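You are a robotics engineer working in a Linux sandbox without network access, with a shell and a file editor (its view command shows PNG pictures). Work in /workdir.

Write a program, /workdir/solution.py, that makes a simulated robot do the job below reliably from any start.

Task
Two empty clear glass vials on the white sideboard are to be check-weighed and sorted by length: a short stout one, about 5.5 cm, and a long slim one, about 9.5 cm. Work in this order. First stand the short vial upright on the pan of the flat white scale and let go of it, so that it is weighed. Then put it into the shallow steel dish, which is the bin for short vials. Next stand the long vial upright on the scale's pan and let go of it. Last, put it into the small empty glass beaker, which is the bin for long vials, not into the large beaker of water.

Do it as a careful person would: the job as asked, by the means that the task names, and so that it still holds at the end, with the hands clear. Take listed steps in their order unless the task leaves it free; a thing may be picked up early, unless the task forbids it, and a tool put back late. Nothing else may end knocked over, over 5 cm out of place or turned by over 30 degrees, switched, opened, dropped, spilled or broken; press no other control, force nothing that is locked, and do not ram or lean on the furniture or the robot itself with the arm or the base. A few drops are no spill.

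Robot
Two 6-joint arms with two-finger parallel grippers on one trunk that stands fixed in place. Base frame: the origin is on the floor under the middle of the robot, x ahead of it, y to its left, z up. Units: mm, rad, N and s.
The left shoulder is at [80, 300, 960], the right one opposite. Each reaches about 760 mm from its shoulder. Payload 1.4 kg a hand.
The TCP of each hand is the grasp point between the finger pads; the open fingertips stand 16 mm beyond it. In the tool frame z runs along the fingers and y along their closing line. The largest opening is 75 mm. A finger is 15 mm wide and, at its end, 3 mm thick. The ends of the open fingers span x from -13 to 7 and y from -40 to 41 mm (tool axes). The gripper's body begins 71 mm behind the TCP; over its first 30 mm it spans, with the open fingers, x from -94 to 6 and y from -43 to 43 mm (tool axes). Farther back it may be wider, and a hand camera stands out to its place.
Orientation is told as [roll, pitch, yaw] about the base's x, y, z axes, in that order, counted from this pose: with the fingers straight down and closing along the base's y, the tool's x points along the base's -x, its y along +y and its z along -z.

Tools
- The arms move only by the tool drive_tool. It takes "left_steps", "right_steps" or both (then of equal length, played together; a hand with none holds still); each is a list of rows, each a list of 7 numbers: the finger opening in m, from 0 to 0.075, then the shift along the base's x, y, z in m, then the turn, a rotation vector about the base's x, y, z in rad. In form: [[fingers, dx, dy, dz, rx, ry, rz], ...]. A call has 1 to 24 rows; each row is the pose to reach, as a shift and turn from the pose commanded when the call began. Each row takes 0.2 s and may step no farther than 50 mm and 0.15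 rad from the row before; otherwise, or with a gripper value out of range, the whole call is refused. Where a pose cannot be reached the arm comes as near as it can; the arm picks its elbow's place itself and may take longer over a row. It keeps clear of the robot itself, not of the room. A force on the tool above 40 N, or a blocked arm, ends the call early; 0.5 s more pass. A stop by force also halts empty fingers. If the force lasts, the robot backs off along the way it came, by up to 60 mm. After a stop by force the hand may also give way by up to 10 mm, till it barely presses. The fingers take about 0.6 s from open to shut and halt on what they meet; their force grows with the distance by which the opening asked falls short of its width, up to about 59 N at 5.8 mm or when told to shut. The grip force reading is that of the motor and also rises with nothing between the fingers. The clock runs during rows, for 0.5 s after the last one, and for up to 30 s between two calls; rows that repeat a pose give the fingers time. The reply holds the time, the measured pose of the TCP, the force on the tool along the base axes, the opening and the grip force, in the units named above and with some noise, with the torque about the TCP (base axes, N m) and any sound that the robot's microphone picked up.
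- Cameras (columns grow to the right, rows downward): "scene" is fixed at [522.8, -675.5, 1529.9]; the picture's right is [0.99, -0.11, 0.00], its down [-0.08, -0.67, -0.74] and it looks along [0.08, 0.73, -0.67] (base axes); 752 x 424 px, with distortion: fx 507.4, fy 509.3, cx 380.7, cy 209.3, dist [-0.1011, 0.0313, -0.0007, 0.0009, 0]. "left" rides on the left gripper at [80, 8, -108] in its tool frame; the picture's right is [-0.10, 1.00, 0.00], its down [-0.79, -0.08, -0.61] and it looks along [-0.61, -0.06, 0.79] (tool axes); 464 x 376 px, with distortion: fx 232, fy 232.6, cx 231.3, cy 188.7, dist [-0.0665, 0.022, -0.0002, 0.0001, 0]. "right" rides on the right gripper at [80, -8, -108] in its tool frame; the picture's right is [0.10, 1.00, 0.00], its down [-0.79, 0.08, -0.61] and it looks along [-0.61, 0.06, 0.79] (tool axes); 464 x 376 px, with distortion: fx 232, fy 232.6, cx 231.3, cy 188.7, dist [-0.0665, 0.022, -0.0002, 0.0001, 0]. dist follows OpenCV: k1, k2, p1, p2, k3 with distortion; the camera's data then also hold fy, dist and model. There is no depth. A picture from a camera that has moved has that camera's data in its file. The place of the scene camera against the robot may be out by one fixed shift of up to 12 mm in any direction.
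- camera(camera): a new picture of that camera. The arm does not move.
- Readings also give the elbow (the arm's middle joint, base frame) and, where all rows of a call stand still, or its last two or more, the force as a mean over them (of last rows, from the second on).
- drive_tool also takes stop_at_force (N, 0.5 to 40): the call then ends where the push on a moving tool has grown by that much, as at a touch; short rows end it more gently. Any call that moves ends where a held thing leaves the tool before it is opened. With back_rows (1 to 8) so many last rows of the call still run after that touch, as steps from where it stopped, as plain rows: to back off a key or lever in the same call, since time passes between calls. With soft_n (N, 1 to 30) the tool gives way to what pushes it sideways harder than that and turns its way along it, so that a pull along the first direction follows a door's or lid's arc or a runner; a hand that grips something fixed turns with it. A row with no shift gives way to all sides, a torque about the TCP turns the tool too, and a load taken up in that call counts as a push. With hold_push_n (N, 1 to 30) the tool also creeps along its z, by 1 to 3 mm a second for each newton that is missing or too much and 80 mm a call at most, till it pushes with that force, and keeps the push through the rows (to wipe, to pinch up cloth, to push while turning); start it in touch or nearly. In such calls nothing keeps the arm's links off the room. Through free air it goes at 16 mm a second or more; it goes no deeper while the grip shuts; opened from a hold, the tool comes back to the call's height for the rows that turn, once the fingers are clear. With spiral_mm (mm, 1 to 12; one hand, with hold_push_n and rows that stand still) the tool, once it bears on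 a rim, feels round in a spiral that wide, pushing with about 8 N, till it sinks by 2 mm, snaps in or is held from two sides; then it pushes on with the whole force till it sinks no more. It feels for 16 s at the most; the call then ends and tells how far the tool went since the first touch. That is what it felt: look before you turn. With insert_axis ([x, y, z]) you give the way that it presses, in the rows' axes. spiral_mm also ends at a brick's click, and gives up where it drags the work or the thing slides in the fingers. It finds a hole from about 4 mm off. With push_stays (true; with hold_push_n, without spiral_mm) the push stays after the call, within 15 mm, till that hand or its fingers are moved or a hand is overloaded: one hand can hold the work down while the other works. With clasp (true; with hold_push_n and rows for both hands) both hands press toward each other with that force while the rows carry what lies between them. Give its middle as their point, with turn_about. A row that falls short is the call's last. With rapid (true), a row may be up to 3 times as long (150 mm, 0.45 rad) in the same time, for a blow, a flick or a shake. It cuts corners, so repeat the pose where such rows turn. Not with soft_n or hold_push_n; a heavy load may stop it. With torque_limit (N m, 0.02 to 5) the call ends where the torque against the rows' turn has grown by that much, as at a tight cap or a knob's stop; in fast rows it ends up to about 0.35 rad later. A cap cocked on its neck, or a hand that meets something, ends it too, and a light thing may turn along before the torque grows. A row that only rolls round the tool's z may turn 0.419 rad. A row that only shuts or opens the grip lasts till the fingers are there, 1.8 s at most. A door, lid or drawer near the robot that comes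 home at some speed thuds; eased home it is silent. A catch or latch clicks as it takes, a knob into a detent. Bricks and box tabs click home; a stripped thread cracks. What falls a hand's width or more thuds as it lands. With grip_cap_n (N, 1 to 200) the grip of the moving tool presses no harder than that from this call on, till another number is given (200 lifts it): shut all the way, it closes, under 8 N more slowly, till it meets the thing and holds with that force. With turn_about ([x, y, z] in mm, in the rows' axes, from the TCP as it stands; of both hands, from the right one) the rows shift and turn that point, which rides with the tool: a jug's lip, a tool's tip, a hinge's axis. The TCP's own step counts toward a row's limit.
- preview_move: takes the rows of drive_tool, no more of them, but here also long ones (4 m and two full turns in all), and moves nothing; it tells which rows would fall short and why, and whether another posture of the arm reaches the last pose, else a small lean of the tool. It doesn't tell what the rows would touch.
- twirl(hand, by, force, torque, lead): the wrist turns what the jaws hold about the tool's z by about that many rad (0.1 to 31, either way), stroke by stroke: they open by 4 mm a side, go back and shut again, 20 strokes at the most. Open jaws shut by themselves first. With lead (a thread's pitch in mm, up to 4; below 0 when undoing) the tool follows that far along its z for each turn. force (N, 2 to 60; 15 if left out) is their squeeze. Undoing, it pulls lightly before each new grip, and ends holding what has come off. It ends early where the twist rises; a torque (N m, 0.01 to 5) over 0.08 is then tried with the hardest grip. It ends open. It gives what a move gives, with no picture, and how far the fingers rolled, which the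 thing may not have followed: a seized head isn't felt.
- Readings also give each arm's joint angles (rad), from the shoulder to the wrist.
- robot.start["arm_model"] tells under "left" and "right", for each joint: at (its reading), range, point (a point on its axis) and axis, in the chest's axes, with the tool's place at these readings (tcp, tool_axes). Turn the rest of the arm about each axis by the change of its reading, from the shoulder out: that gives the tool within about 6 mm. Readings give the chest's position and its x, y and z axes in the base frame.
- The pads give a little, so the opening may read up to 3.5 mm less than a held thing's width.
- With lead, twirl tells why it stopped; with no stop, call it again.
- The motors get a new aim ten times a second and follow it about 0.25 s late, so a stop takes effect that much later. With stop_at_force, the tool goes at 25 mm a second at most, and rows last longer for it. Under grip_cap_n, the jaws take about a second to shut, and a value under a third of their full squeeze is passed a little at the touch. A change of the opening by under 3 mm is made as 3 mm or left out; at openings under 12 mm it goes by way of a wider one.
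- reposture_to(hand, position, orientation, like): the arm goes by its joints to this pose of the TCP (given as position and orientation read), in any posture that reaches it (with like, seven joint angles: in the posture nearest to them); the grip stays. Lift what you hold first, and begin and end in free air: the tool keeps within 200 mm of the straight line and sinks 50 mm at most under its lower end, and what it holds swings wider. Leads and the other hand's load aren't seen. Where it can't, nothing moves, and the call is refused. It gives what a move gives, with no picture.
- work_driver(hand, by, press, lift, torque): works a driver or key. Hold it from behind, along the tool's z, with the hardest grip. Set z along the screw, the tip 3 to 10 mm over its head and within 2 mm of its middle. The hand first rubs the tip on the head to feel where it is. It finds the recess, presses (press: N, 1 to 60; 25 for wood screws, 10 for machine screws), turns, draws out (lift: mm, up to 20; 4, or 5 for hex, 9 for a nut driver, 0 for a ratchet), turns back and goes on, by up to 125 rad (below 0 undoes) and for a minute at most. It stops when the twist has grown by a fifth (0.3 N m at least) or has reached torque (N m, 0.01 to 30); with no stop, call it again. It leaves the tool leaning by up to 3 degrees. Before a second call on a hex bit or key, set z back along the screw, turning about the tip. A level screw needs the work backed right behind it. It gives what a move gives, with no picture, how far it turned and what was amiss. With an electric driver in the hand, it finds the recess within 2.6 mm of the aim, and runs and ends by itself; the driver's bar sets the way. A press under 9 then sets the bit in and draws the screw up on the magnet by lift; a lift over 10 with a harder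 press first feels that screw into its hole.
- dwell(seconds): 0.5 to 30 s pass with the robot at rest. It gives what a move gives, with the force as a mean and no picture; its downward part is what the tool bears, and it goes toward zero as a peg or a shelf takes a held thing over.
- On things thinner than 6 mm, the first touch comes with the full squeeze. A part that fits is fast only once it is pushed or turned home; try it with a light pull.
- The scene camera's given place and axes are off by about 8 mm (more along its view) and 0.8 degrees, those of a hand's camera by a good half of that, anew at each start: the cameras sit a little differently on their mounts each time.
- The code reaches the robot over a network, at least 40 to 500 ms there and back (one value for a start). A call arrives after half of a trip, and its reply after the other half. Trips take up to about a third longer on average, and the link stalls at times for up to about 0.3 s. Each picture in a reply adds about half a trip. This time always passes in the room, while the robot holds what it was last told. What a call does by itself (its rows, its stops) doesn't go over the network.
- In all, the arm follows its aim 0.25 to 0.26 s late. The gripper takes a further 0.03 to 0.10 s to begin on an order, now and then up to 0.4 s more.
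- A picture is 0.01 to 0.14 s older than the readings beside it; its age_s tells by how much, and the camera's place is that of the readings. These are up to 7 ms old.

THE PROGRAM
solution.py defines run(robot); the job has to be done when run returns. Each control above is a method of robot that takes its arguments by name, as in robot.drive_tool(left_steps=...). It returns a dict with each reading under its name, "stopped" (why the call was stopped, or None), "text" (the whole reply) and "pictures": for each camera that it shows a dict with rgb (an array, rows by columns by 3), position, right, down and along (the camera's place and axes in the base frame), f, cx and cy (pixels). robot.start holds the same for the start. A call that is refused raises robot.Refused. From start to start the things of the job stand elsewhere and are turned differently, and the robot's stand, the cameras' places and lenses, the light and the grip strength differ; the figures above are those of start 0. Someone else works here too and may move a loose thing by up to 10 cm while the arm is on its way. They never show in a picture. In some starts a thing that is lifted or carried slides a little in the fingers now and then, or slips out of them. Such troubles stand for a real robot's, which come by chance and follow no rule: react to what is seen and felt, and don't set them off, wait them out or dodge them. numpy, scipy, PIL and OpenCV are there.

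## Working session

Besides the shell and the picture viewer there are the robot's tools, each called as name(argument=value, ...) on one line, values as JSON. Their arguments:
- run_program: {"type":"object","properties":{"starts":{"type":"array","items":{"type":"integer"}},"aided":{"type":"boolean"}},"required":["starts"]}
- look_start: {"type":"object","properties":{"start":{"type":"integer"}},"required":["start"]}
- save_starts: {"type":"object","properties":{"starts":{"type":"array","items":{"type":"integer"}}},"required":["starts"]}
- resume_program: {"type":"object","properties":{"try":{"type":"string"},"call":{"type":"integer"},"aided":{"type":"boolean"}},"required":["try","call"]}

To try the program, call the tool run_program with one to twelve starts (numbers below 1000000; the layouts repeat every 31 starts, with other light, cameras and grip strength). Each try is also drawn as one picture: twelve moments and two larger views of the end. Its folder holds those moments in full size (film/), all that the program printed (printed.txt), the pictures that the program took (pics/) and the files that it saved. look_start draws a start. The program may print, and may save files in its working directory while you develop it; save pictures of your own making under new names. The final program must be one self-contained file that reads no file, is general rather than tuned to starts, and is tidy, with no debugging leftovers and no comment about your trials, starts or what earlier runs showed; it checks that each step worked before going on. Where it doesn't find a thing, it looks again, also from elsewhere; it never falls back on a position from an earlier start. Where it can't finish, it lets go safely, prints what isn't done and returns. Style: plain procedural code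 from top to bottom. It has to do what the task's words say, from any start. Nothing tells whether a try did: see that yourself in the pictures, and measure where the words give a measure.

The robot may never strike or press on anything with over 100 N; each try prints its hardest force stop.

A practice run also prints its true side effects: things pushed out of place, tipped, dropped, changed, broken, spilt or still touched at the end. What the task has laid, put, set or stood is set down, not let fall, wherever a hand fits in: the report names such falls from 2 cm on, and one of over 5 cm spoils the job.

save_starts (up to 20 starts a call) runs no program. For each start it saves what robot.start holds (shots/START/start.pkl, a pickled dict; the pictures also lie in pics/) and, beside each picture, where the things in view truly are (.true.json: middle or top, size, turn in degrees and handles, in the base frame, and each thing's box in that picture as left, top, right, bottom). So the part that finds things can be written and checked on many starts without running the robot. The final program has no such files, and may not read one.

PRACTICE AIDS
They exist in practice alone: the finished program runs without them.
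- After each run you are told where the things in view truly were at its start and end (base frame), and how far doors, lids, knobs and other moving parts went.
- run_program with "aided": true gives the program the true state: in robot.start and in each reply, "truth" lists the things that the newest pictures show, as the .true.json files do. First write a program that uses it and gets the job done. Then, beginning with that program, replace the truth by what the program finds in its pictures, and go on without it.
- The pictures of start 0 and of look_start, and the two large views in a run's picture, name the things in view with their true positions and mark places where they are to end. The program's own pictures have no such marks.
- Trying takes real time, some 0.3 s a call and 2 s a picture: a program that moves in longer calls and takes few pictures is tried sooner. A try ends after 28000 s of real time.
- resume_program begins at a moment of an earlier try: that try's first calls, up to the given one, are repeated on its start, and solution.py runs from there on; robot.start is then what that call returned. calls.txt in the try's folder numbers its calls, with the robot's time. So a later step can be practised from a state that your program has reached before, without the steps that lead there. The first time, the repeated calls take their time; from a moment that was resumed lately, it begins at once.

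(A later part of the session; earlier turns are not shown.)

View /tmp/c.png

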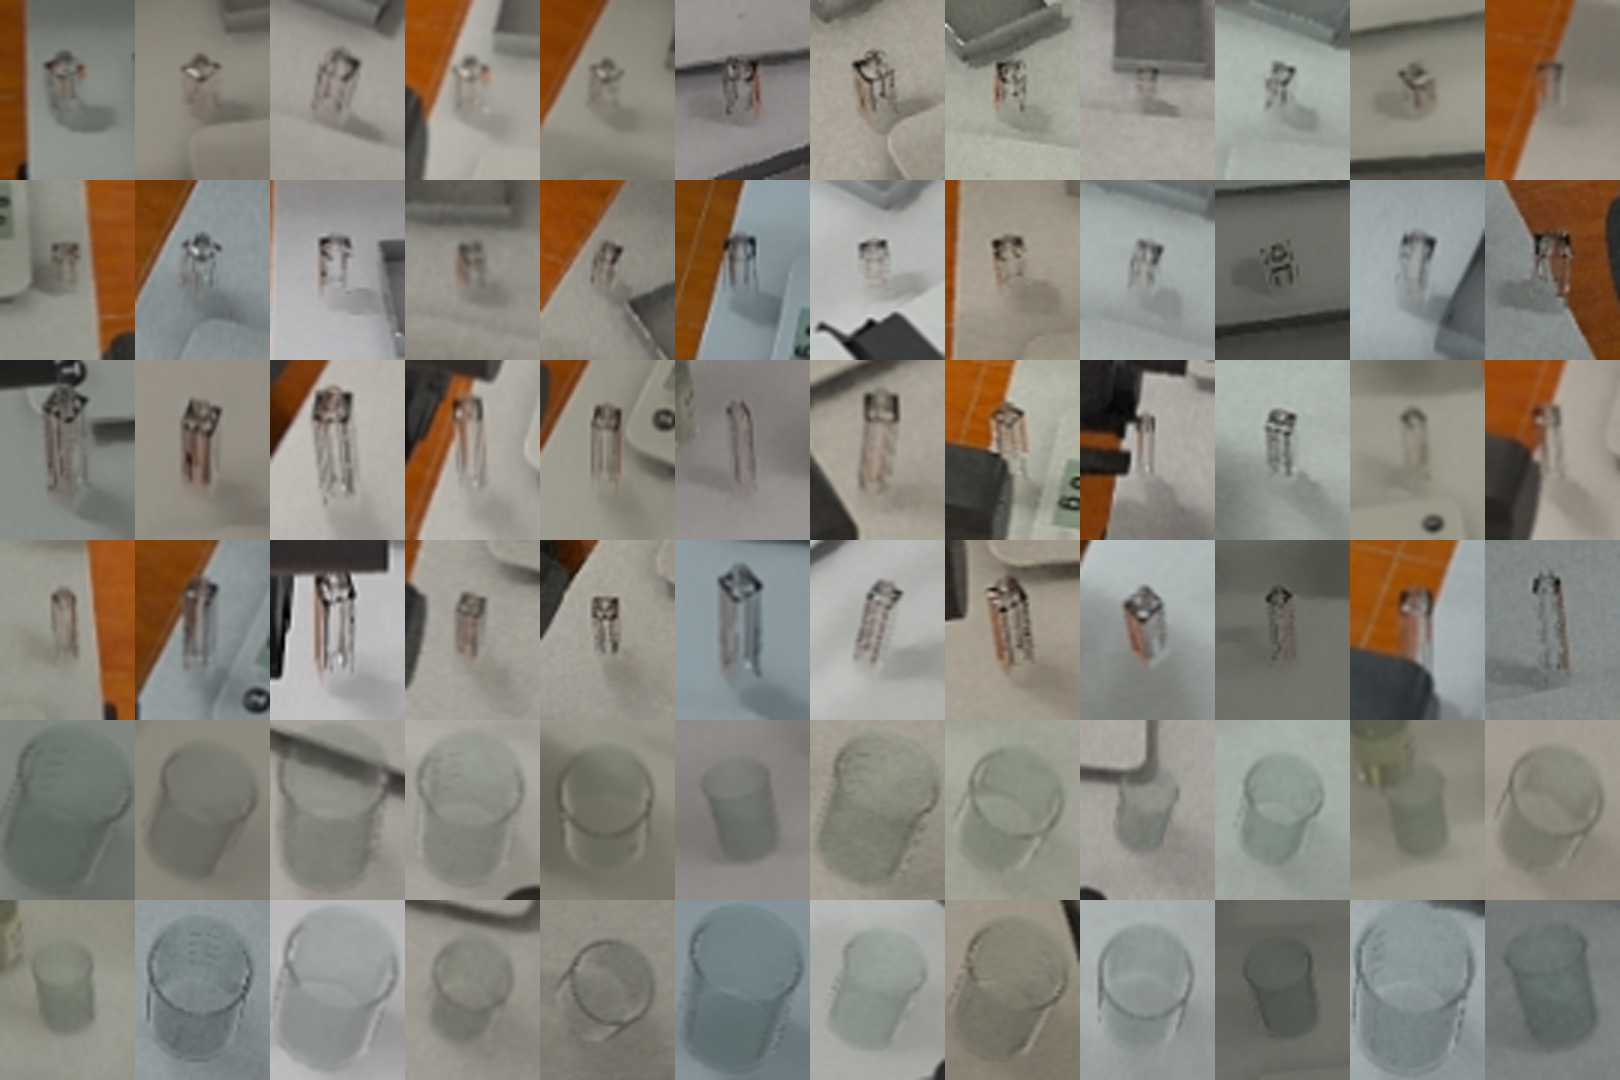

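```bash
cd /workdir; cat > dev/base.py <<'E'
import pickle, time
import numpy as np
from scipy.spatial.transform import Rotation as Rot
R0=np.diag([-1.,1,-1])
LOG=[]
def rot_read(r,h): return Rot.from_euler('xyz',r[h+'_orientation']).as_matrix()@R0
def hand_rot(pitch,yaw): return Rot.from_euler('xyz',[0,-np.radians(pitch),np.radians(yaw)]).as_matrix()@R0
class S: pass
def init(robot):
    S.robot=robot; S.r=robot.start
    S.cmd={h:(np.array(S.r[h+'_position']),rot_read(S.r,h)) for h in ('left','right')}
    S.grip={'left':.075,'right':.075}
def go(tag,step=35,hold=1,**tg):
    kw={k:tg.pop(k) for k in list(tg) if k not in('left','right')}
    n=1
    for h,(p,R) in tg.items():
        n=max(n,int(np.ceil(np.linalg.norm(np.array(p)-S.cmd[h][0])/step)),int(np.ceil(Rot.from_matrix(R@S.cmd[h][1].T).magnitude()/.12)))
    a={}
    for h,(p,R) in tg.items():
        d=(np.array(p)-S.cmd[h][0])/1000; w=Rot.from_matrix(R@S.cmd[h][1].T).as_rotvec()
        a[h+'_steps']=[[S.grip[h],*(d*min(1,(i+1)/n)),*(w*min(1,(i+1)/n))] for i in range(n+hold)]
        S.cmd[h]=(np.array(p,float),R)
    r=S.r=S.robot.drive_tool(**a,**kw)
    for h in tg:
        print(tag,h,'t',r['time_s'],'cmd',S.cmd[h][0].round(1),'err',(np.array(r[h+'_position'])-S.cmd[h][0]).round(1),np.degrees(Rot.from_matrix(rot_read(r,h)@S.cmd[h][1].T).as_rotvec()).round(1),'F',r[h+'_contact_force'],'w',r[h+'_grip_width'],r[h+'_finger_force'],r['stopped'],list(r['pictures']))
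    return r
def shot(tag,c):
    r=S.robot.camera(camera=c); LOG.append((tag,c,r,S.r)); return r
def save(): pickle.dump(LOG,open('log.pkl','wb'))
E
cat dev/base.py > solution.py; cat >> solution.py <<'E'
def run(robot):
    init(robot)
    T={t['name']:t for t in robot.start['truth']} if isinstance(robot.start['truth'],list) else robot.start['truth']
    print(type(robot.start['truth']), str(robot.start['truth'])[:300])
    r=go('up',left=([400,300,1050],hand_rot(10,0)),right=([400,-300,1050],hand_rot(10,0)))
    print(r['text'])
    r=go('survey',left=([430,160,1080],hand_rot(15,-10)),right=([430,-200,1080],hand_rot(15,10)))
    for c in('left','right','scene'): r=shot('survey',c)
    print(r['text']); print(r.keys())
    go('away',left=([400,300,1050],hand_rot(10,0)))
    v=np.array(T['slim glass vial']['centre']); yaw=np.degrees(np.arctan2(v[1]+300,v[0]-60)); u=np.array([np.cos(np.radians(yaw)),np.sin(np.radians(yaw)),0])
    R=hand_rot(45,yaw)
    for k,(b,z) in enumerate([(80,960),(60,910),(40,880),(0,870)]):
        p=v-b*u; p[2]=z
        go('app%d'%k,right=(p,R)); shot('app%d'%k,'right')
    shot('at','scene')
    print(robot.preview_move(right_steps=[[.075,.4,0,.1,0,0,0]])['text'])
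    save()
E
```

```text
(no output)
```

run_program(starts=[1], aided=true)

```text
start 1: the program ran to its end; ended at 13 s after 16 calls; force stops 0; side effects: vialml is still touched; picture: runs/003_start1/film.png
truly, at the start (base frame, mm): short glass vial middle [585.0, 95.0, 827.0], turned 41.0 degrees; kitchen scale pan top [698.0, -20.0, 818.0], turned -90.0 degrees; return dish top [656.0, 242.0, 804.0], turned 95.0 degrees; slim glass vial middle [578.0, -251.0, 847.0], turned 152.0 degrees; small beaker middle [823.0, -187.0, 836.0], turned 22.0 degrees; steel dish middle [656.0, 242.0, 811.0], turned 95.0 degrees; kitchen scale tare button middle [594.0, -75.0, 819.0], slid to -0.0 (shut 0.0, open 2.0); citrus stock bottle middle [730.0, -340.0, 862.0], turned -90.0 degrees; cleaner lid middle [696.0, 450.0, 918.0], turned to -0.0 degrees (shut 0.0, open 105.0); stock bottle cap middle [730.0, -340.0, 918.0], turned -90.0 degrees; ultrasonic cleaner middle [700.0, 450.0, 857.0], turned -90.0 degrees; amber stock bottle middle [730.0, -440.0, 862.0], turned -90.0 degrees; stock bottle cap middle [730.0, -440.0, 918.0], turned -90.0 degrees; kitchen scale middle [680.0, -20.0, 809.0], turned -90.0 degrees; large beaker middle [650.0, 640.0, 862.0], turned -90.0 degrees; top sideboard drawer middle [662.0, 50.0, 630.0], slid to 0.0 (shut 0.0, open 308.0)
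truly, at the end (base frame, mm): short glass vial middle [585.0, 95.0, 827.0], turned 41.0 degrees; kitchen scale pan top [698.0, -20.0, 818.0], turned -90.0 degrees; return dish top [656.0, 242.0, 804.0], turned 95.0 degrees; slim glass vial middle [578.0, -250.0, 847.0], turned 152.0 degrees; small beaker middle [823.0, -187.0, 836.0], turned 22.0 degrees; citrus stock bottle middle [730.0, -340.0, 862.0], turned -90.0 degrees; stock bottle cap middle [730.0, -340.0, 918.0], turned -90.0 degrees; amber stock bottle middle [730.0, -440.0, 862.0], turned -90.0 degrees; stock bottle cap middle [730.0, -440.0, 918.0], turned -90.0 degrees; kitchen scale tare button middle [594.0, -75.0, 819.0], slid to -0.0 (shut 0.0, open 2.0); kitchen scale middle [680.0, -20.0, 809.0], turned -90.0 degrees; cleaner start button middle [627.0, 450.0, 839.0], slid to -0.0 (shut 0.0, open 2.0); cleaner lid middle [696.0, 450.0, 918.0], turned to -0.0 degrees (shut 0.0, open 105.0); ultrasonic cleaner middle [700.0, 450.0, 857.0], turned -90.0 degrees; steel dish middle [656.0, 242.0, 811.0], turned 95.0 degrees; large beaker middle [650.0, 640.0, 862.0], turned -90.0 degrees
truly, parts that move: kitchen scale tare button slides from 0 (shut) to 2 (open) mm: -0 at the start, -0 to -0 on the way, -0 at the end; cleaner lid turns from 0 (shut) to 105 (open) degrees: -0 at the start, -0 to -0 on the way, -0 at the end; top sideboard drawer slides from 0 (shut) to 308 (open) mm: 0 at the start, 0 to 0 on the way, 0 at the end; cleaner start button slides from 0 (shut) to 2 (open) mm: -0 at the start, -0 to -0 on the way, -0 at the end
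<class 'list'> [{'name': 'short glass vial', 'centre': [585.0, 95.0, 827.0], 'size': [21.0, 21.0, 55.0], 'yaw': 41.0, 'tilt': 0, 'foot_top_z': [800.0, 855.0]}, {'name': 'kitchen scale pan', 'top': [698.0, -20.0, 818.0], 'size': [146.0, 140.0], 'yaw': -90.0}, {'name': 'return dish', 'top': [656.0, 242.0, 804.0], 's
up left t 1.8 cmd [ 400.  300. 1050.] err [-2.2 -0.8 -4.2] [ 0.2  0.8 -0.1] F [-1.8, -0.4, -3.2] w 75.0 0.0 None []
up right t 1.8 cmd [ 400. -300. 1050.] err [ 0.7 -0.3 -4.1] [0.2 0.6 0.1] F [-0.5, -1.1, -1.9] w 75.0 0.1 None []
time_s: 1.8
left_position: [397.8, 299.2, 1045.8]
left_orientation: [0.003, -0.161, -0.003]
left_contact_force: [-1.8, -0.4, -3.2]
left_ft_torque: [0.0, -0.04, -0.01]
left_grip_width: 75.0
left_finger_force: 0.0
left_joint angles: [0.003, 0.323, 0.0, 1.168, 1.492, 1.574, 0.0]
left_elbow: [164.2, 299.8, 1210.0]
right_position: [400.7, -300.3, 1045.9]
right_orientation: [0.003, -0.164, 0.002]
right_contact_force: [-0.5, -1.1, -1.9]
right_ft_torque: [0.01, -0.05, 0.01]
right_grip_width: 75.0
right_finger_force: 0.1
right_joint angles: [-0.002, 0.33, 0.0, 1.155, 1.491, 1.567, -0.003]
right_elbow: [166.1, -299.9, 1209.9]
left joints allow a turn about the tool's z of: [2.094, -2.094]
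right joints allow a turn about the tool's z of: [2.094, -2.094]
chest position: [0.0, -0.0, 960.1]
chest axes: [[1.0, 0.0, 0.0], [0.0, 1.0, 0.0], [0.0, 0.0, 1.0]]
survey left t 3.2 cmd [ 430.  160. 1080.] err [-19.1  74.3 -15.6] [-0.1  2.3  5.2] F [-0.2, 1.3, -0.5] w 75.0 0.0 None []
survey right t 3.2 cmd [ 430. -200. 1080.] err [-16.1 -50.  -14.7] [ 0.2  2.  -5. ] F [-4.1, -1.3, -3.7] w 75.0 0.1 None []
taken
dict_keys(['stopped', 'text', 'taken', 'truth', 'pictures'])
away left t 6.0 cmd [ 400.  300. 1050.] err [-15.5  74.3 -18.6] [0.4 2.8 5.5] F [2.1, 0.3, -0.1] w 75.0 0.0 None []
app0 right t 7.9 cmd [ 498.4 -258.5  960. ] err [-12.7 -48.8 -19.1] [ 2.3  2.6 -4.3] F [3.6, 0.5, 1.4] w 75.0 0.1 None []
app1 right t 9.4 cmd [ 518.3 -256.7  910. ] err [-14.4 -50.4 -13. ] [ 2.3  2.1 -4.2] F [-0.5, 1.0, 1.9] w 75.0 0.0 None []
app2 right t 11.0 cmd [ 538.2 -254.8  880. ] err [-19.7 -50.4 -16.9] [ 2.3  3.  -4. ] F [-3.9, -1.5, 2.0] w 75.0 0.1 None []
app3 right t 12.6 cmd [ 578. -251.  870.] err [-16.4 -50.6 -13.4] [ 2.4  1.8 -3.8] F [-7.7, 0.2, 0.3] w 75.0 0.1 None []
right hand would fall short: row 1 (row 1: the arm is stretched; short by 262.0 mm and 0.0 rad; no clear posture reaches the last pose from here)
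```

```bash
cd /workdir; ls -R runs | head -60; cat runs/003_start1/calls.txt | cut -c1-300; python3 -c "
import pickle
L=pickle.load(open('runs/003_start1/log.pkl','rb'))
print(L[0][3]['text']); print(L[0][2]['taken'])
"
```

```text
runs:
003_start1

runs/003_start1:
calls.txt
film
film.png
log.pkl
pics
printed.txt
solution.py

runs/003_start1/film:
00_0s.png
01_0s.png
02_4s.png
03_4s.png
04_4s.png
05_9s.png
06_9s.png
07_13s.png
08_13s.png
09_13s.png
10_13s.png
11_13s.png

runs/003_start1/pics:
000_left.json
000_left.png
000_right.json
000_right.png
000_scene.json
000_scene.png
003_left.json
003_left.png
004_right.json
004_right.png
005_scene.json
005_scene.png
008_right.json
008_right.png
011_right.json
011_right.png
013_right.json
013_right.png
015_right.json
015_right.png
016_scene.json
016_scene.png
1 1.8 s drive_tool
2 3.2 s drive_tool
3 3.4 s camera
4 3.7 s camera
5 4.0 s camera
6 6.0 s drive_tool
7 7.9 s drive_tool
8 8.1 s camera
9 9.4 s drive_tool
10 9.6 s camera
11 11.0 s drive_tool
12 11.2 s camera
13 12.6 s drive_tool
14 12.8 s camera
15 13.1 s camera
16 13.3 s preview_move
time_s: 3.2
left_position: [410.9, 234.3, 1064.4]
left_orientation: [-0.007, -0.223, -0.082]
left_contact_force: [-0.2, 1.3, -0.5]
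left_ft_torque: [-0.05, 0.05, 0.03]
left_grip_width: 75.0
left_finger_force: 0.0
left_joint angles: [0.18, 0.374, 0.0, 1.018, 1.529, 1.587, 0.096]
left_elbow: [174.1, 279.0, 1205.9]
left hand out of reach, approached as far as the arm can: row 3 (row 3: joint 4 at its end (1 is at the shoulder); short by 20.0 mm and 0.017 rad)
right_position: [413.9, -250.0, 1065.3]
right_orientation: [0.008, -0.227, 0.085]
right_contact_force: [-4.1, -1.3, -3.7]
right_ft_torque: [0.04, -0.06, 0.04]
right_grip_width: 75.0
right_finger_force: 0.1
right_joint angles: [0.136, 0.372, 0.0, 1.016, 1.525, 1.574, 0.049]
right_elbow: [174.8, -283.9, 1205.9]
right hand out of reach, approached as far as the arm can: row 3 (row 3: joint 4 at its end (1 is at the shoulder); short by 11.0 mm and 0.017 rad)
left joints allow a turn about the tool's z of: [2.269, -1.92]
right joints allow a turn about the tool's z of: [2.094, -2.094]
chest position: [0.0, -0.0, 960.1]
chest axes: [[1.0, 0.0, 0.0], [0.0, 1.0, 0.0], [0.0, 0.0, 1.0]]
```

View /workdir/runs/003_start1/film.png

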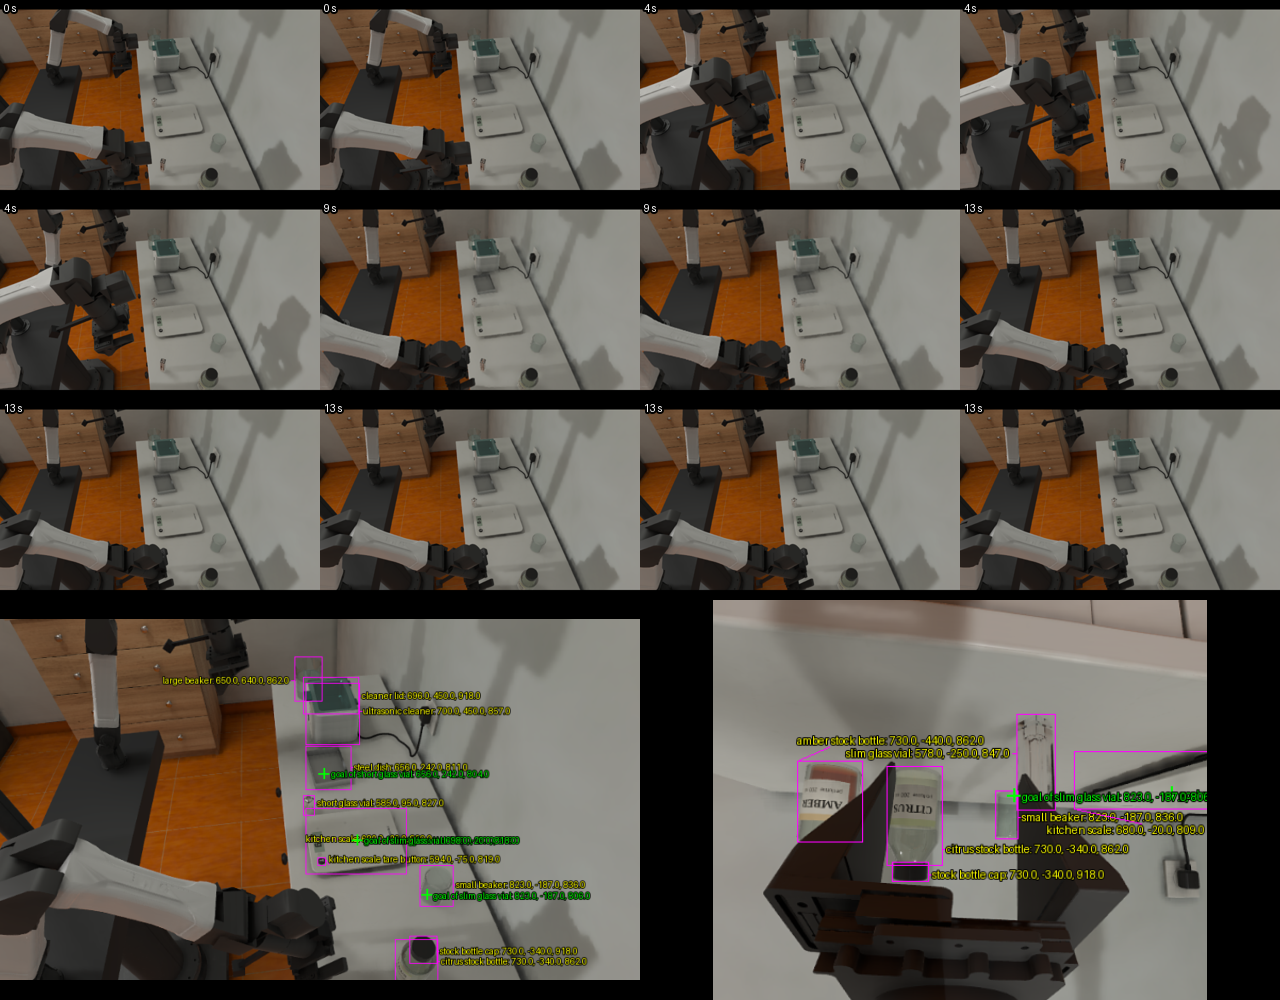

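```bash
cd /workdir; cat > dev/mont.py <<'E'
import cv2,sys,numpy as np,glob,os
def mont(files,cols,scale=1,flip=True,out='/tmp/m.png'):
    ims=[]
    for f in files:
        i=cv2.imread(f) if isinstance(f,str) else f
        if flip and isinstance(f,str) and 'scene' not in f: i=i[::-1,::-1].copy()
        i=cv2.resize(i,None,fx=scale,fy=scale,interpolation=cv2.INTER_CUBIC if scale>1 else cv2.INTER_AREA)
        if isinstance(f,str): cv2.putText(i,os.path.basename(f)[:-4],(5,15),0,.5,(0,255,255),1)
        ims.append(i)
    H=max(i.shape[0] for i in ims);W=max(i.shape[1] for i in ims)
    ims=[np.pad(i,((0,H-i.shape[0]),(0,W-i.shape[1]),(0,0))) for i in ims]
    while len(ims)%cols: ims.append(np.zeros_like(ims[0]))
    cv2.imwrite(out,np.vstack([np.hstack(ims[k:k+cols]) for k in range(0,len(ims),cols)]))
if __name__=='__main__': mont(sys.argv[3:],int(sys.argv[1]),float(sys.argv[2]))
E
cd runs/003_start1/pics; python3 /workdir/dev/mont.py 2 1.7 003_left.png 004_right.png 008_right.png 013_right.png
```

```text
(no output)
```

View /tmp/m.png

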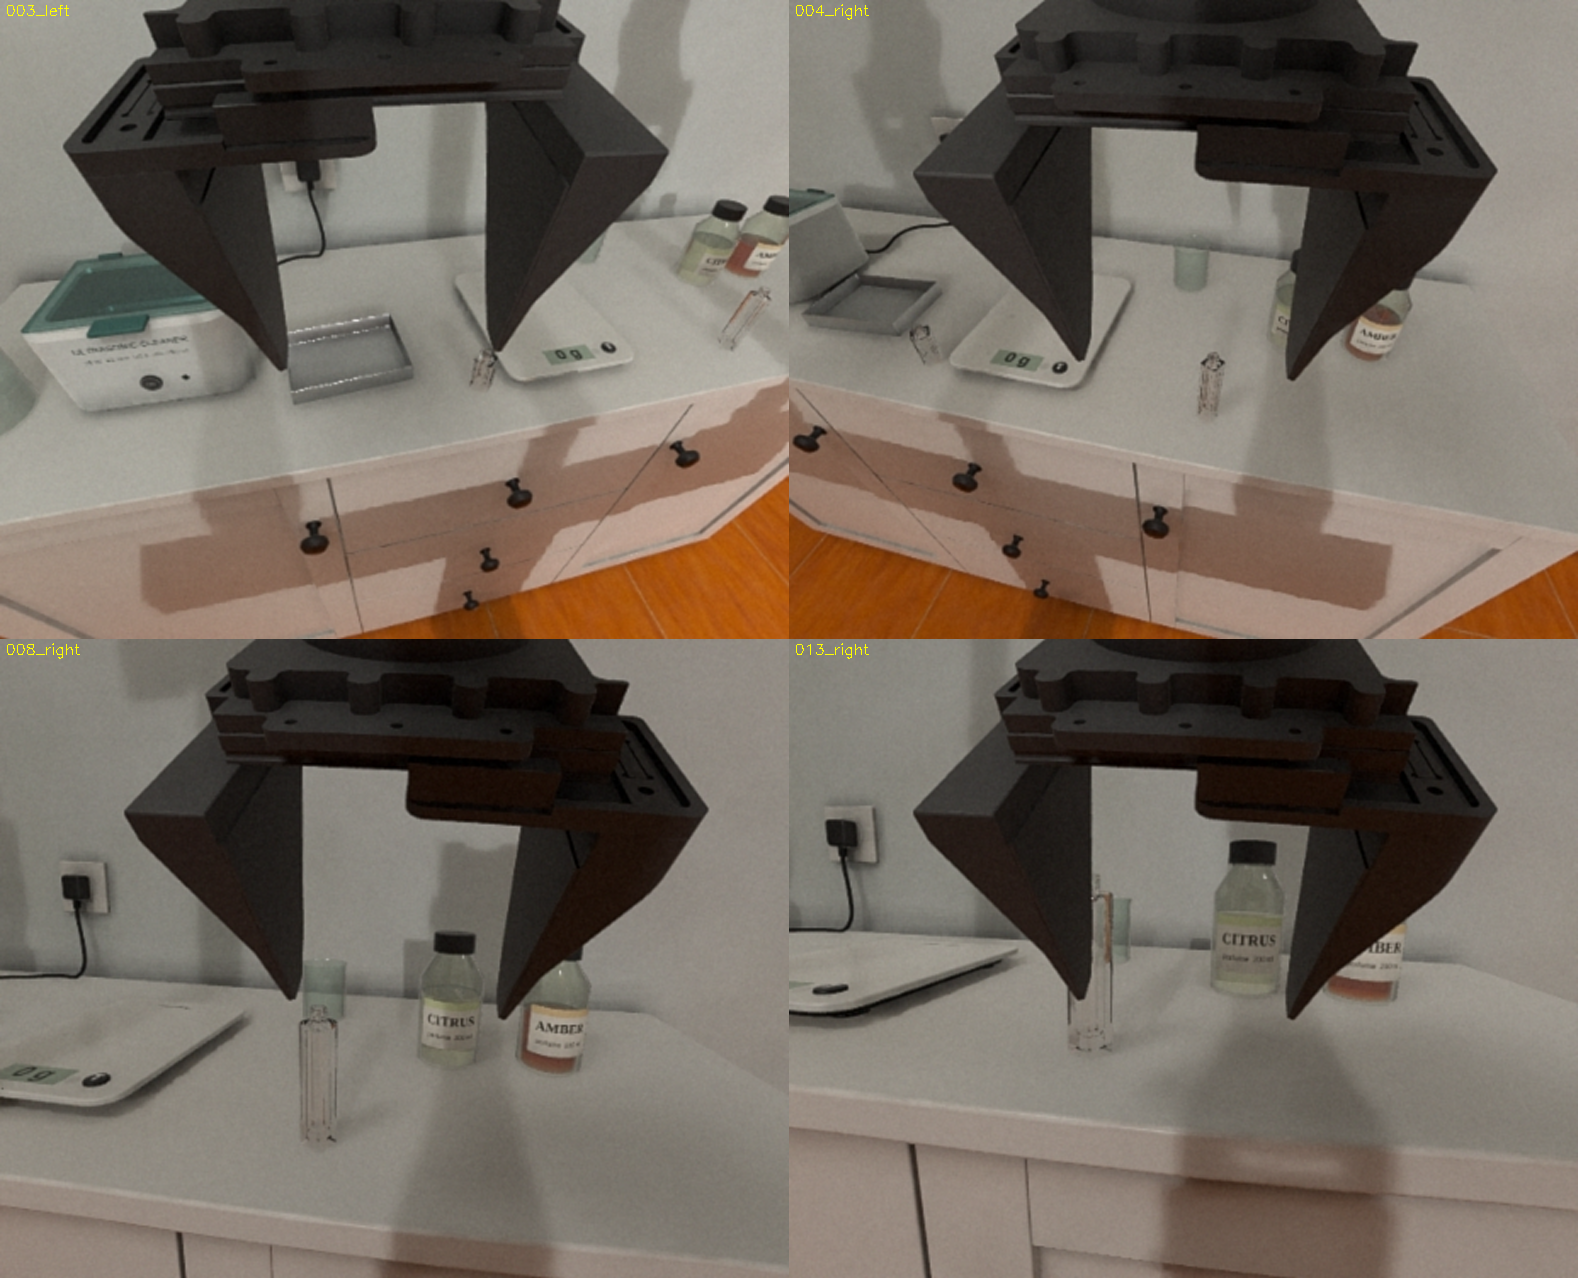

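```bash
cd /workdir; cat > dev/truecam.py <<'E'
import numpy as np, cv2, json, pickle, itertools
from scipy.optimize import least_squares
from scipy.spatial.transform import Rotation as Rot
def camR(p):
    R=np.array([p['right'],p['down'],p['along']],float).T
    u,s,v=np.linalg.svd(R); return u@v
def proj(p,P,R=None,c=None):
    R=camR(p) if R is None else R; c=np.array(p['position']) if c is None else c
    q=(np.asarray(P,float)-c)@R
    x,y=q[...,0]/q[...,2],q[...,1]/q[...,2]; k1,k2,p1,p2,k3=p['dist']; r2=x*x+y*y
    g=1+k1*r2+k2*r2*r2
    return np.stack([p['f']*(x*g+2*p1*x*y+p2*(r2+2*x*x))+p['cx'],p['fy']*(y*g+p1*(r2+2*y*y)+2*p2*x*y)+p['cy']],-1)
def corners(t):
    s=np.array(list(itertools.product([-.5,.5],repeat=3)))*t['size']
    return s@Rot.from_euler('z',t['yaw'],degrees=True).as_matrix().T+t['centre']
def fit(p,things,verbose=False,prior=(8,8)):
    H,W=p['rgb'].shape[:2]
    T=[t for t in things if 'box' in t and len(t.get('size',[]))==3 and t.get('tilt',0)<1 and 'cord' not in t['name']]
    R=camR(p); c=np.array(p['position'])
    def res(x,names=False):
        Rn=Rot.from_rotvec(np.radians(x[3:])).as_matrix()@R; o=[]
        for t in T:
            C=corners(t)
            if (((C-c)@R)[:,2]<20).any(): continue
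            u=proj(p,C,Rn,c+x[:3]); b=np.r_[u.min(0),u.max(0)]; B=np.array(t['box'])
            ok=np.array([B[0]>1,B[1]>1,B[2]<W-2,B[3]<H-2])
            if names: print('  ',t['name'],(b-B).round(1),ok)
            o+=list((b-B)[ok])
        return np.r_[o,x[:3]/prior[0]*.4,x[3:]/prior[1]*.4]
    s=least_squares(res,np.zeros(6)); s=least_squares(res,s.x,loss='soft_l1',f_scale=.7)
    if verbose: res(s.x,True)
    return s.x,np.median(abs(s.fun[:-6])) if len(s.fun)>6 else 99,len(s.fun)-6
if __name__=='__main__':
    for s in range(8):
        d=pickle.load(open(f'shots/{s}/start.pkl','rb'))
        for c in ('scene','left','right'):
            x,e,n=fit(d['pictures'][c],json.load(open(f'shots/{s}/pics/000_{c}.true.json'))['things'],s==0)
            print(s,c,x.round(1),round(e,2),n)
E
python3 dev/truecam.py; python3 -c "
import sys; sys.path.insert(0,'dev')
from truecam import *
for tag,c,r,m in pickle.load(open('runs/003_start1/log.pkl','rb')):
    x,e,n=fit(r['pictures'][c],r['truth']); print(tag,c,x.round(1),round(e,2),n)
"
```

```text
   short glass vial [ 0.2 -2.7  1.   1.2] [ True  True  True  True]
   slim glass vial [ 0.2 -2.8  1.4 -0.7] [ True  True  True  True]
   small beaker [-10.2  -0.8   0.5   3.9] [ True  True  True  True]
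   ultrasonic cleaner [-0.4 -7.7  1.   2.8] [ True  True  True  True]
   steel dish [-0.2  0.3 -1.6  0.9] [ True  True  True  True]
   kitchen scale [-1.1 -0.4 -0.6  5.1] [ True  True  True  True]
   large beaker [-0.2 -1.8  1.3  1.7] [ True  True  True  True]
0 scene [-4.7 26.6 26.7 -1.6  0.   0.3] 1.02 28
   short glass vial [-0.4  1.8 15.  26.4] [ True  True  True  True]
   small beaker [-67.5  -3.    0.3  17.4] [False  True  True  True]
   ultrasonic cleaner [  1.1 -10.7  -2.2  25.1] [ True  True  True  True]
   steel dish [-86.1 -25.4   0.2   0.2] [ True  True  True  True]
   kitchen scale [-132.9   -9.1    9.1   -0.9] [False  True  True  True]
   large beaker [-23.1  -3.9 195.4  27.4] [ True  True False  True]
0 left [-10.3 -14.6  -8.6   1.4  -0.5  -0.9] 9.07 21
   slim glass vial [-2.1  2.  -0.1  5.9] [ True  True  True  True]
   steel dish [ -3.2 -14.2 103.1   0. ] [ True  True False  True]
   kitchen scale [-4.5 -9.1  0.6  9.4] [ True  True  True  True]
   citrus stock bottle [-17.5 -60.9  44.9  24.2] [ True  True  True  True]
   stock bottle cap [ 1.1 -2.4  7.   4.3] [ True  True  True False]
   amber stock bottle [-28.4  -0.2  23.3  19.4] [ True  True  True  True]
   stock bottle cap [-3.1 -2.8 12.   0.5] [False  True  True False]
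0 right [-7.4 -5.9  1.5 -0.1 -0.3 -0. ] 6.46 24
1 scene [-25.8  27.6  12.8  -2.2  -0.7   0.2] 1.4 35
1 left [-47.  -40.6  -8.9   2.3  -4.4   1.7] 6.13 17
1 right [ 6.8 11.5 74.2 -0.7  9.5 -2. ] 7.93 17
2 scene [95.7 11.  39.4 -1.6  5.9  1.3] 1.63 28
2 left [-30.3 -83.2 -60.5   7.7 -12.9   7.4] 2.26 17
2 right [ 17.5  40.6  14.   -3.5   5.1 -10.9] 9.11 10
3 scene [21.3  7.5 21.3 -2.4  1.  -0.5] 1.45 35
3 left [-11.2 -20.9  -1.9   2.1  -1.5   2.9] 1.85 17
3 right [-15.7  22.    2.8  -2.8   1.1  -1.1] 7.38 19
4 scene [15.3  9.5 53.1 -2.3  1.8  1. ] 1.29 35
4 left [-12.9 -11.  -10.9  -0.1  -4.9   5.7] 1.87 18
4 right [ 71.8  52.1 117.3  -5.   18.9  -8.7] 12.42 20
5 scene [17.4  0.9 61.8  2.4 -0.2 -0.2] 0.64 39
5 left [-39.5 -39.8 -58.1   3.  -12.7   3.6] 2.29 21
5 right [-31.7   3.5  -1.7   0.9   1.    1.7] 1.52 20
6 scene [-32.9   7.   40.5  -2.3  -2.1  -0.3] 2.11 35
6 left [-25.5 -34.6 -39.8   4.5  -9.6   1.9] 10.41 21
6 right [  9.5 141.1 -92.5  -5.3 -13.6 -19.2] 5.87 10
7 scene [13.6 12.7 30.1 -2.1  0.5 -1.1] 1.01 35
7 left [-42.8 -23.5 -76.    3.9 -15.8  -1.1] 2.8 18
7 right [-2.5 -7.  16.8 -0.2  4.5  0.2] 3.02 25
survey left [0. 0. 0. 0. 0. 0.] 99 0
survey right [0. 0. 0. 0. 0. 0.] 99 0
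survey scene [0. 0. 0. 0. 0. 0.] 99 0
app0 right [0. 0. 0. 0. 0. 0.] 99 0
app1 right [0. 0. 0. 0. 0. 0.] 99 0
app2 right [0. 0. 0. 0. 0. 0.] 99 0
app3 right [0. 0. 0. 0. 0. 0.] 99 0
at scene [0. 0. 0. 0. 0. 0.] 99 0
```

```bash
cd /workdir; cat > dev/base.py <<'E'
import pickle, time
import numpy as np
from scipy.spatial.transform import Rotation as Rot
R0=np.diag([-1.,1,-1])
LOG=[]
BASE={'left':np.array([60.,300]),'right':np.array([60.,-300])}
def rot_read(r,h): return Rot.from_euler('xyz',r[h+'_orientation']).as_matrix()@R0
def hand_rot(pitch,yaw): return Rot.from_euler('xyz',[0,-np.radians(pitch),np.radians(yaw)]).as_matrix()@R0
def ik(h,p,R):
    w=np.asarray(p,float)-166.5*R[:,2]-43.5*R[:,0]
    d=w[:2]-BASE[h]; az=np.arctan2(d[1],d[0])
    u=np.array([np.cos(az),np.sin(az),0]); n=np.array([-u[1],u[0],0])
    j5=np.arcsin(R[:,2]@n); phi=np.arctan2(R[:,2]@u,R[2,2])%(2*np.pi)
    a,b=np.hypot(*d)-20-73.9*np.sin(phi),w[2]-960-73.9*np.cos(phi)
    D=np.hypot(a,b); e=np.arccos(np.clip((D*D-264**2-252.2**2)/(2*264*252.2),-1,1))
    j2=np.arctan2(a,b)-np.arctan2(252.2*np.sin(e),264+252.2*np.cos(e)); j3=e+.2402
    j6=np.arctan2(R[:,0]@n,R[:,1]@n)
    return np.array([az,j2,j3,phi-j2-j3,j5,j6]),516.2-D
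class S: pass
def init(robot):
    S.robot=robot; S.r=robot.start
    S.grip={'left':.075,'right':.075}
def pose(h): return np.array(S.r[h+'_position']),rot_read(S.r,h)
def truth(n):
    return [t for t in S.r['truth'] if t['name'].startswith(n)][0]
def go(tag,h,p=None,R=None,step=35,hold=1,fix=0,tol=2,**kw):
    p0,Rn=pose(h); p=p0 if p is None else np.array(p,float); R=Rn if R is None else R
    for k in range(1+fix):
        p0,Rn=pose(h)
        d=(p-p0)/1000; w=Rot.from_matrix(R@Rn.T).as_rotvec()
        if k and np.linalg.norm(d)<tol/1000: break
        n=int(max(1,np.ceil(np.linalg.norm(d)*1000/step),np.ceil(np.linalg.norm(w)/.1)))
        r=S.r=S.robot.drive_tool(**{h+'_steps':[[S.grip[h],*(d*min(1,(i+1)/n)),*(w*min(1,(i+1)/n))] for i in range(n+hold)]},**kw)
        print(tag,h[0],'t',r['time_s'],'to',p.round(0),'err',(pose(h)[0]-p).round(1),np.degrees(Rot.from_matrix(pose(h)[1]@R.T).as_rotvec()).round(1),'F',r[h+'_contact_force'],'w',r[h+'_grip_width'],r[h+'_finger_force'],r['stopped'] or '',*[l for l in r['text'].split('\n') if 'reach' in l or 'sound' in l or 'hear' in l])
    return r
def shot(tag,c):
    r=S.robot.camera(camera=c); LOG.append((tag,c,r,S.r)); S.r=dict(S.r,truth=r.get('truth')); return r
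def save(): pickle.dump(LOG,open('log.pkl','wb'))
def radial(h,p):
    d=np.array(p[:2])-BASE[h]; y=np.arctan2(d[1],d[0]); return np.degrees(y),np.array([np.cos(y),np.sin(y),0])
def rel(h,n):
    t=truth(n); p,R=pose(h)
    print('   TRUE',t['centre'],'yaw',t['yaw'],'tilt',t['tilt'],t['foot_top_z'],'in tool',((np.array(t['centre'])-p)@R).round(1),'d',(np.array(t['centre'])-p).round(1),'readyaw',np.degrees(S.r[h+'_orientation'][2]).round(0))
E
python3 - <<'E'
import sys; sys.path.insert(0,'/workdir/dev')
from base import *
for tag,c,r,m in pickle.load(open('/workdir/runs/003_start1/log.pkl','rb'))[::2]:
    for h in ('left','right'): print(ik(h,m[h+'_position'],rot_read(m,h))[0].round(3),m[h+'_joint angles'])
E
cat dev/base.py > solution.py; cat >> solution.py <<'E'
def run(robot):
    init(robot); h='right'; n='slim'; Z=np.array([0,0,1.])
    v=np.array(truth(n)['centre']); v[2]=800; yaw,u=radial(h,v); R=hand_rot(55,yaw)
    go('up',h,[400,-300,960],hand_rot(30,0))
    go('a0',h,v-80*u+150*Z,R); shot('a0',h)
    go('a1',h,v-70*u+90*Z,R,fix=1); shot('a1',h)
    go('a2',h,v-35*u+75*Z,R,fix=2); shot('a2',h)
    go('a3',h,v+70*Z,R,fix=2,step=15); shot('a3',h); rel(h,n)
    S.grip[h]=0; go('grip',h,hold=6,grip_cap_n=15); shot('grip',h); rel(h,n)
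    go('lift',h,v+120*Z,R,step=15); shot('lift',h); rel(h,n)
    pan=np.array(truth('kitchen scale pan')['top']); yaw,u=radial(h,pan); R=hand_rot(55,yaw)
    go('pan',h,pan+105*Z,R,fix=1); shot('pan',h); rel(h,n)
    b=np.array(truth('small beaker')['centre']); yb,ub=radial(h,b); 
    go('up',h,pan+150*Z-30*u,hand_rot(65,yaw))
    q=np.r_[BASE[h],0]+ub*(20+700)+Z*965
    go('far',h,q,hand_rot(75,yb)); shot('far',h); rel(h,n)
    for k in (10,20,30): print(k,ik(h,q+k*ub,hand_rot(75,yb))[1],robot.preview_move(right_steps=[[0,*(q+k*ub-pose(h)[0])/1000,0,0,0]])['text'])
    go('up',h,pan+150*Z-30*u,hand_rot(65,yaw))
    go('pan',h,pan+85*Z,R,fix=1); shot('pan',h); rel(h,n)
    for k in range(11):
        S.r=robot.drive_tool(right_steps=[[0,0,0,-.003,0,0,0]]); r=S.r
        print(k,r[h+'_position'],r[h+'_contact_force'],r[h+'_ft_torque'],truth(n)['foot_top_z'],truth(n)['tilt'])
    shot('down',h); rel(h,n); shot('down','scene')
    for g in (.025,.04,.075):
        S.grip[h]=g; go('open',h,hold=1); rel(h,n)
    shot('open',h)
    go('back',h,pan+95*Z-60*u,R); shot('back',h); rel(h,n); shot('back','scene')
    save()
E
```

```text
[-0.18   0.371  1.022  1.526  0.015 -0.096] [0.18, 0.374, 0.0, 1.018, 1.529, 1.587, 0.096]
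[ 0.136  0.37   1.019  1.525 -0.003  0.05 ] [0.136, 0.372, 0.0, 1.016, 1.525, 1.574, 0.049]
[-0.18   0.371  1.022  1.526  0.015 -0.096] [0.18, 0.374, 0.0, 1.018, 1.529, 1.587, 0.096]
[ 0.136  0.37   1.019  1.525 -0.003  0.05 ] [0.136, 0.372, 0.0, 1.016, 1.525, 1.574, 0.049]
[ 0.212  0.314  1.239  1.463 -0.006  0.117] [-0.213, 0.316, 0.0, 1.236, 1.464, 1.564, -0.117]
[-0.042  0.256  2.02   0.117  0.074 -0.017] [-0.04, 0.257, 0.0, 2.018, 0.119, 1.499, -0.016]
[ 0.212  0.314  1.239  1.463 -0.006  0.117] [-0.213, 0.316, 0.0, 1.236, 1.464, 1.564, -0.117]
[-0.025  0.52   1.823  0.043  0.067 -0.008] [-0.024, 0.52, 0.0, 1.822, 0.044, 1.504, -0.007]
```

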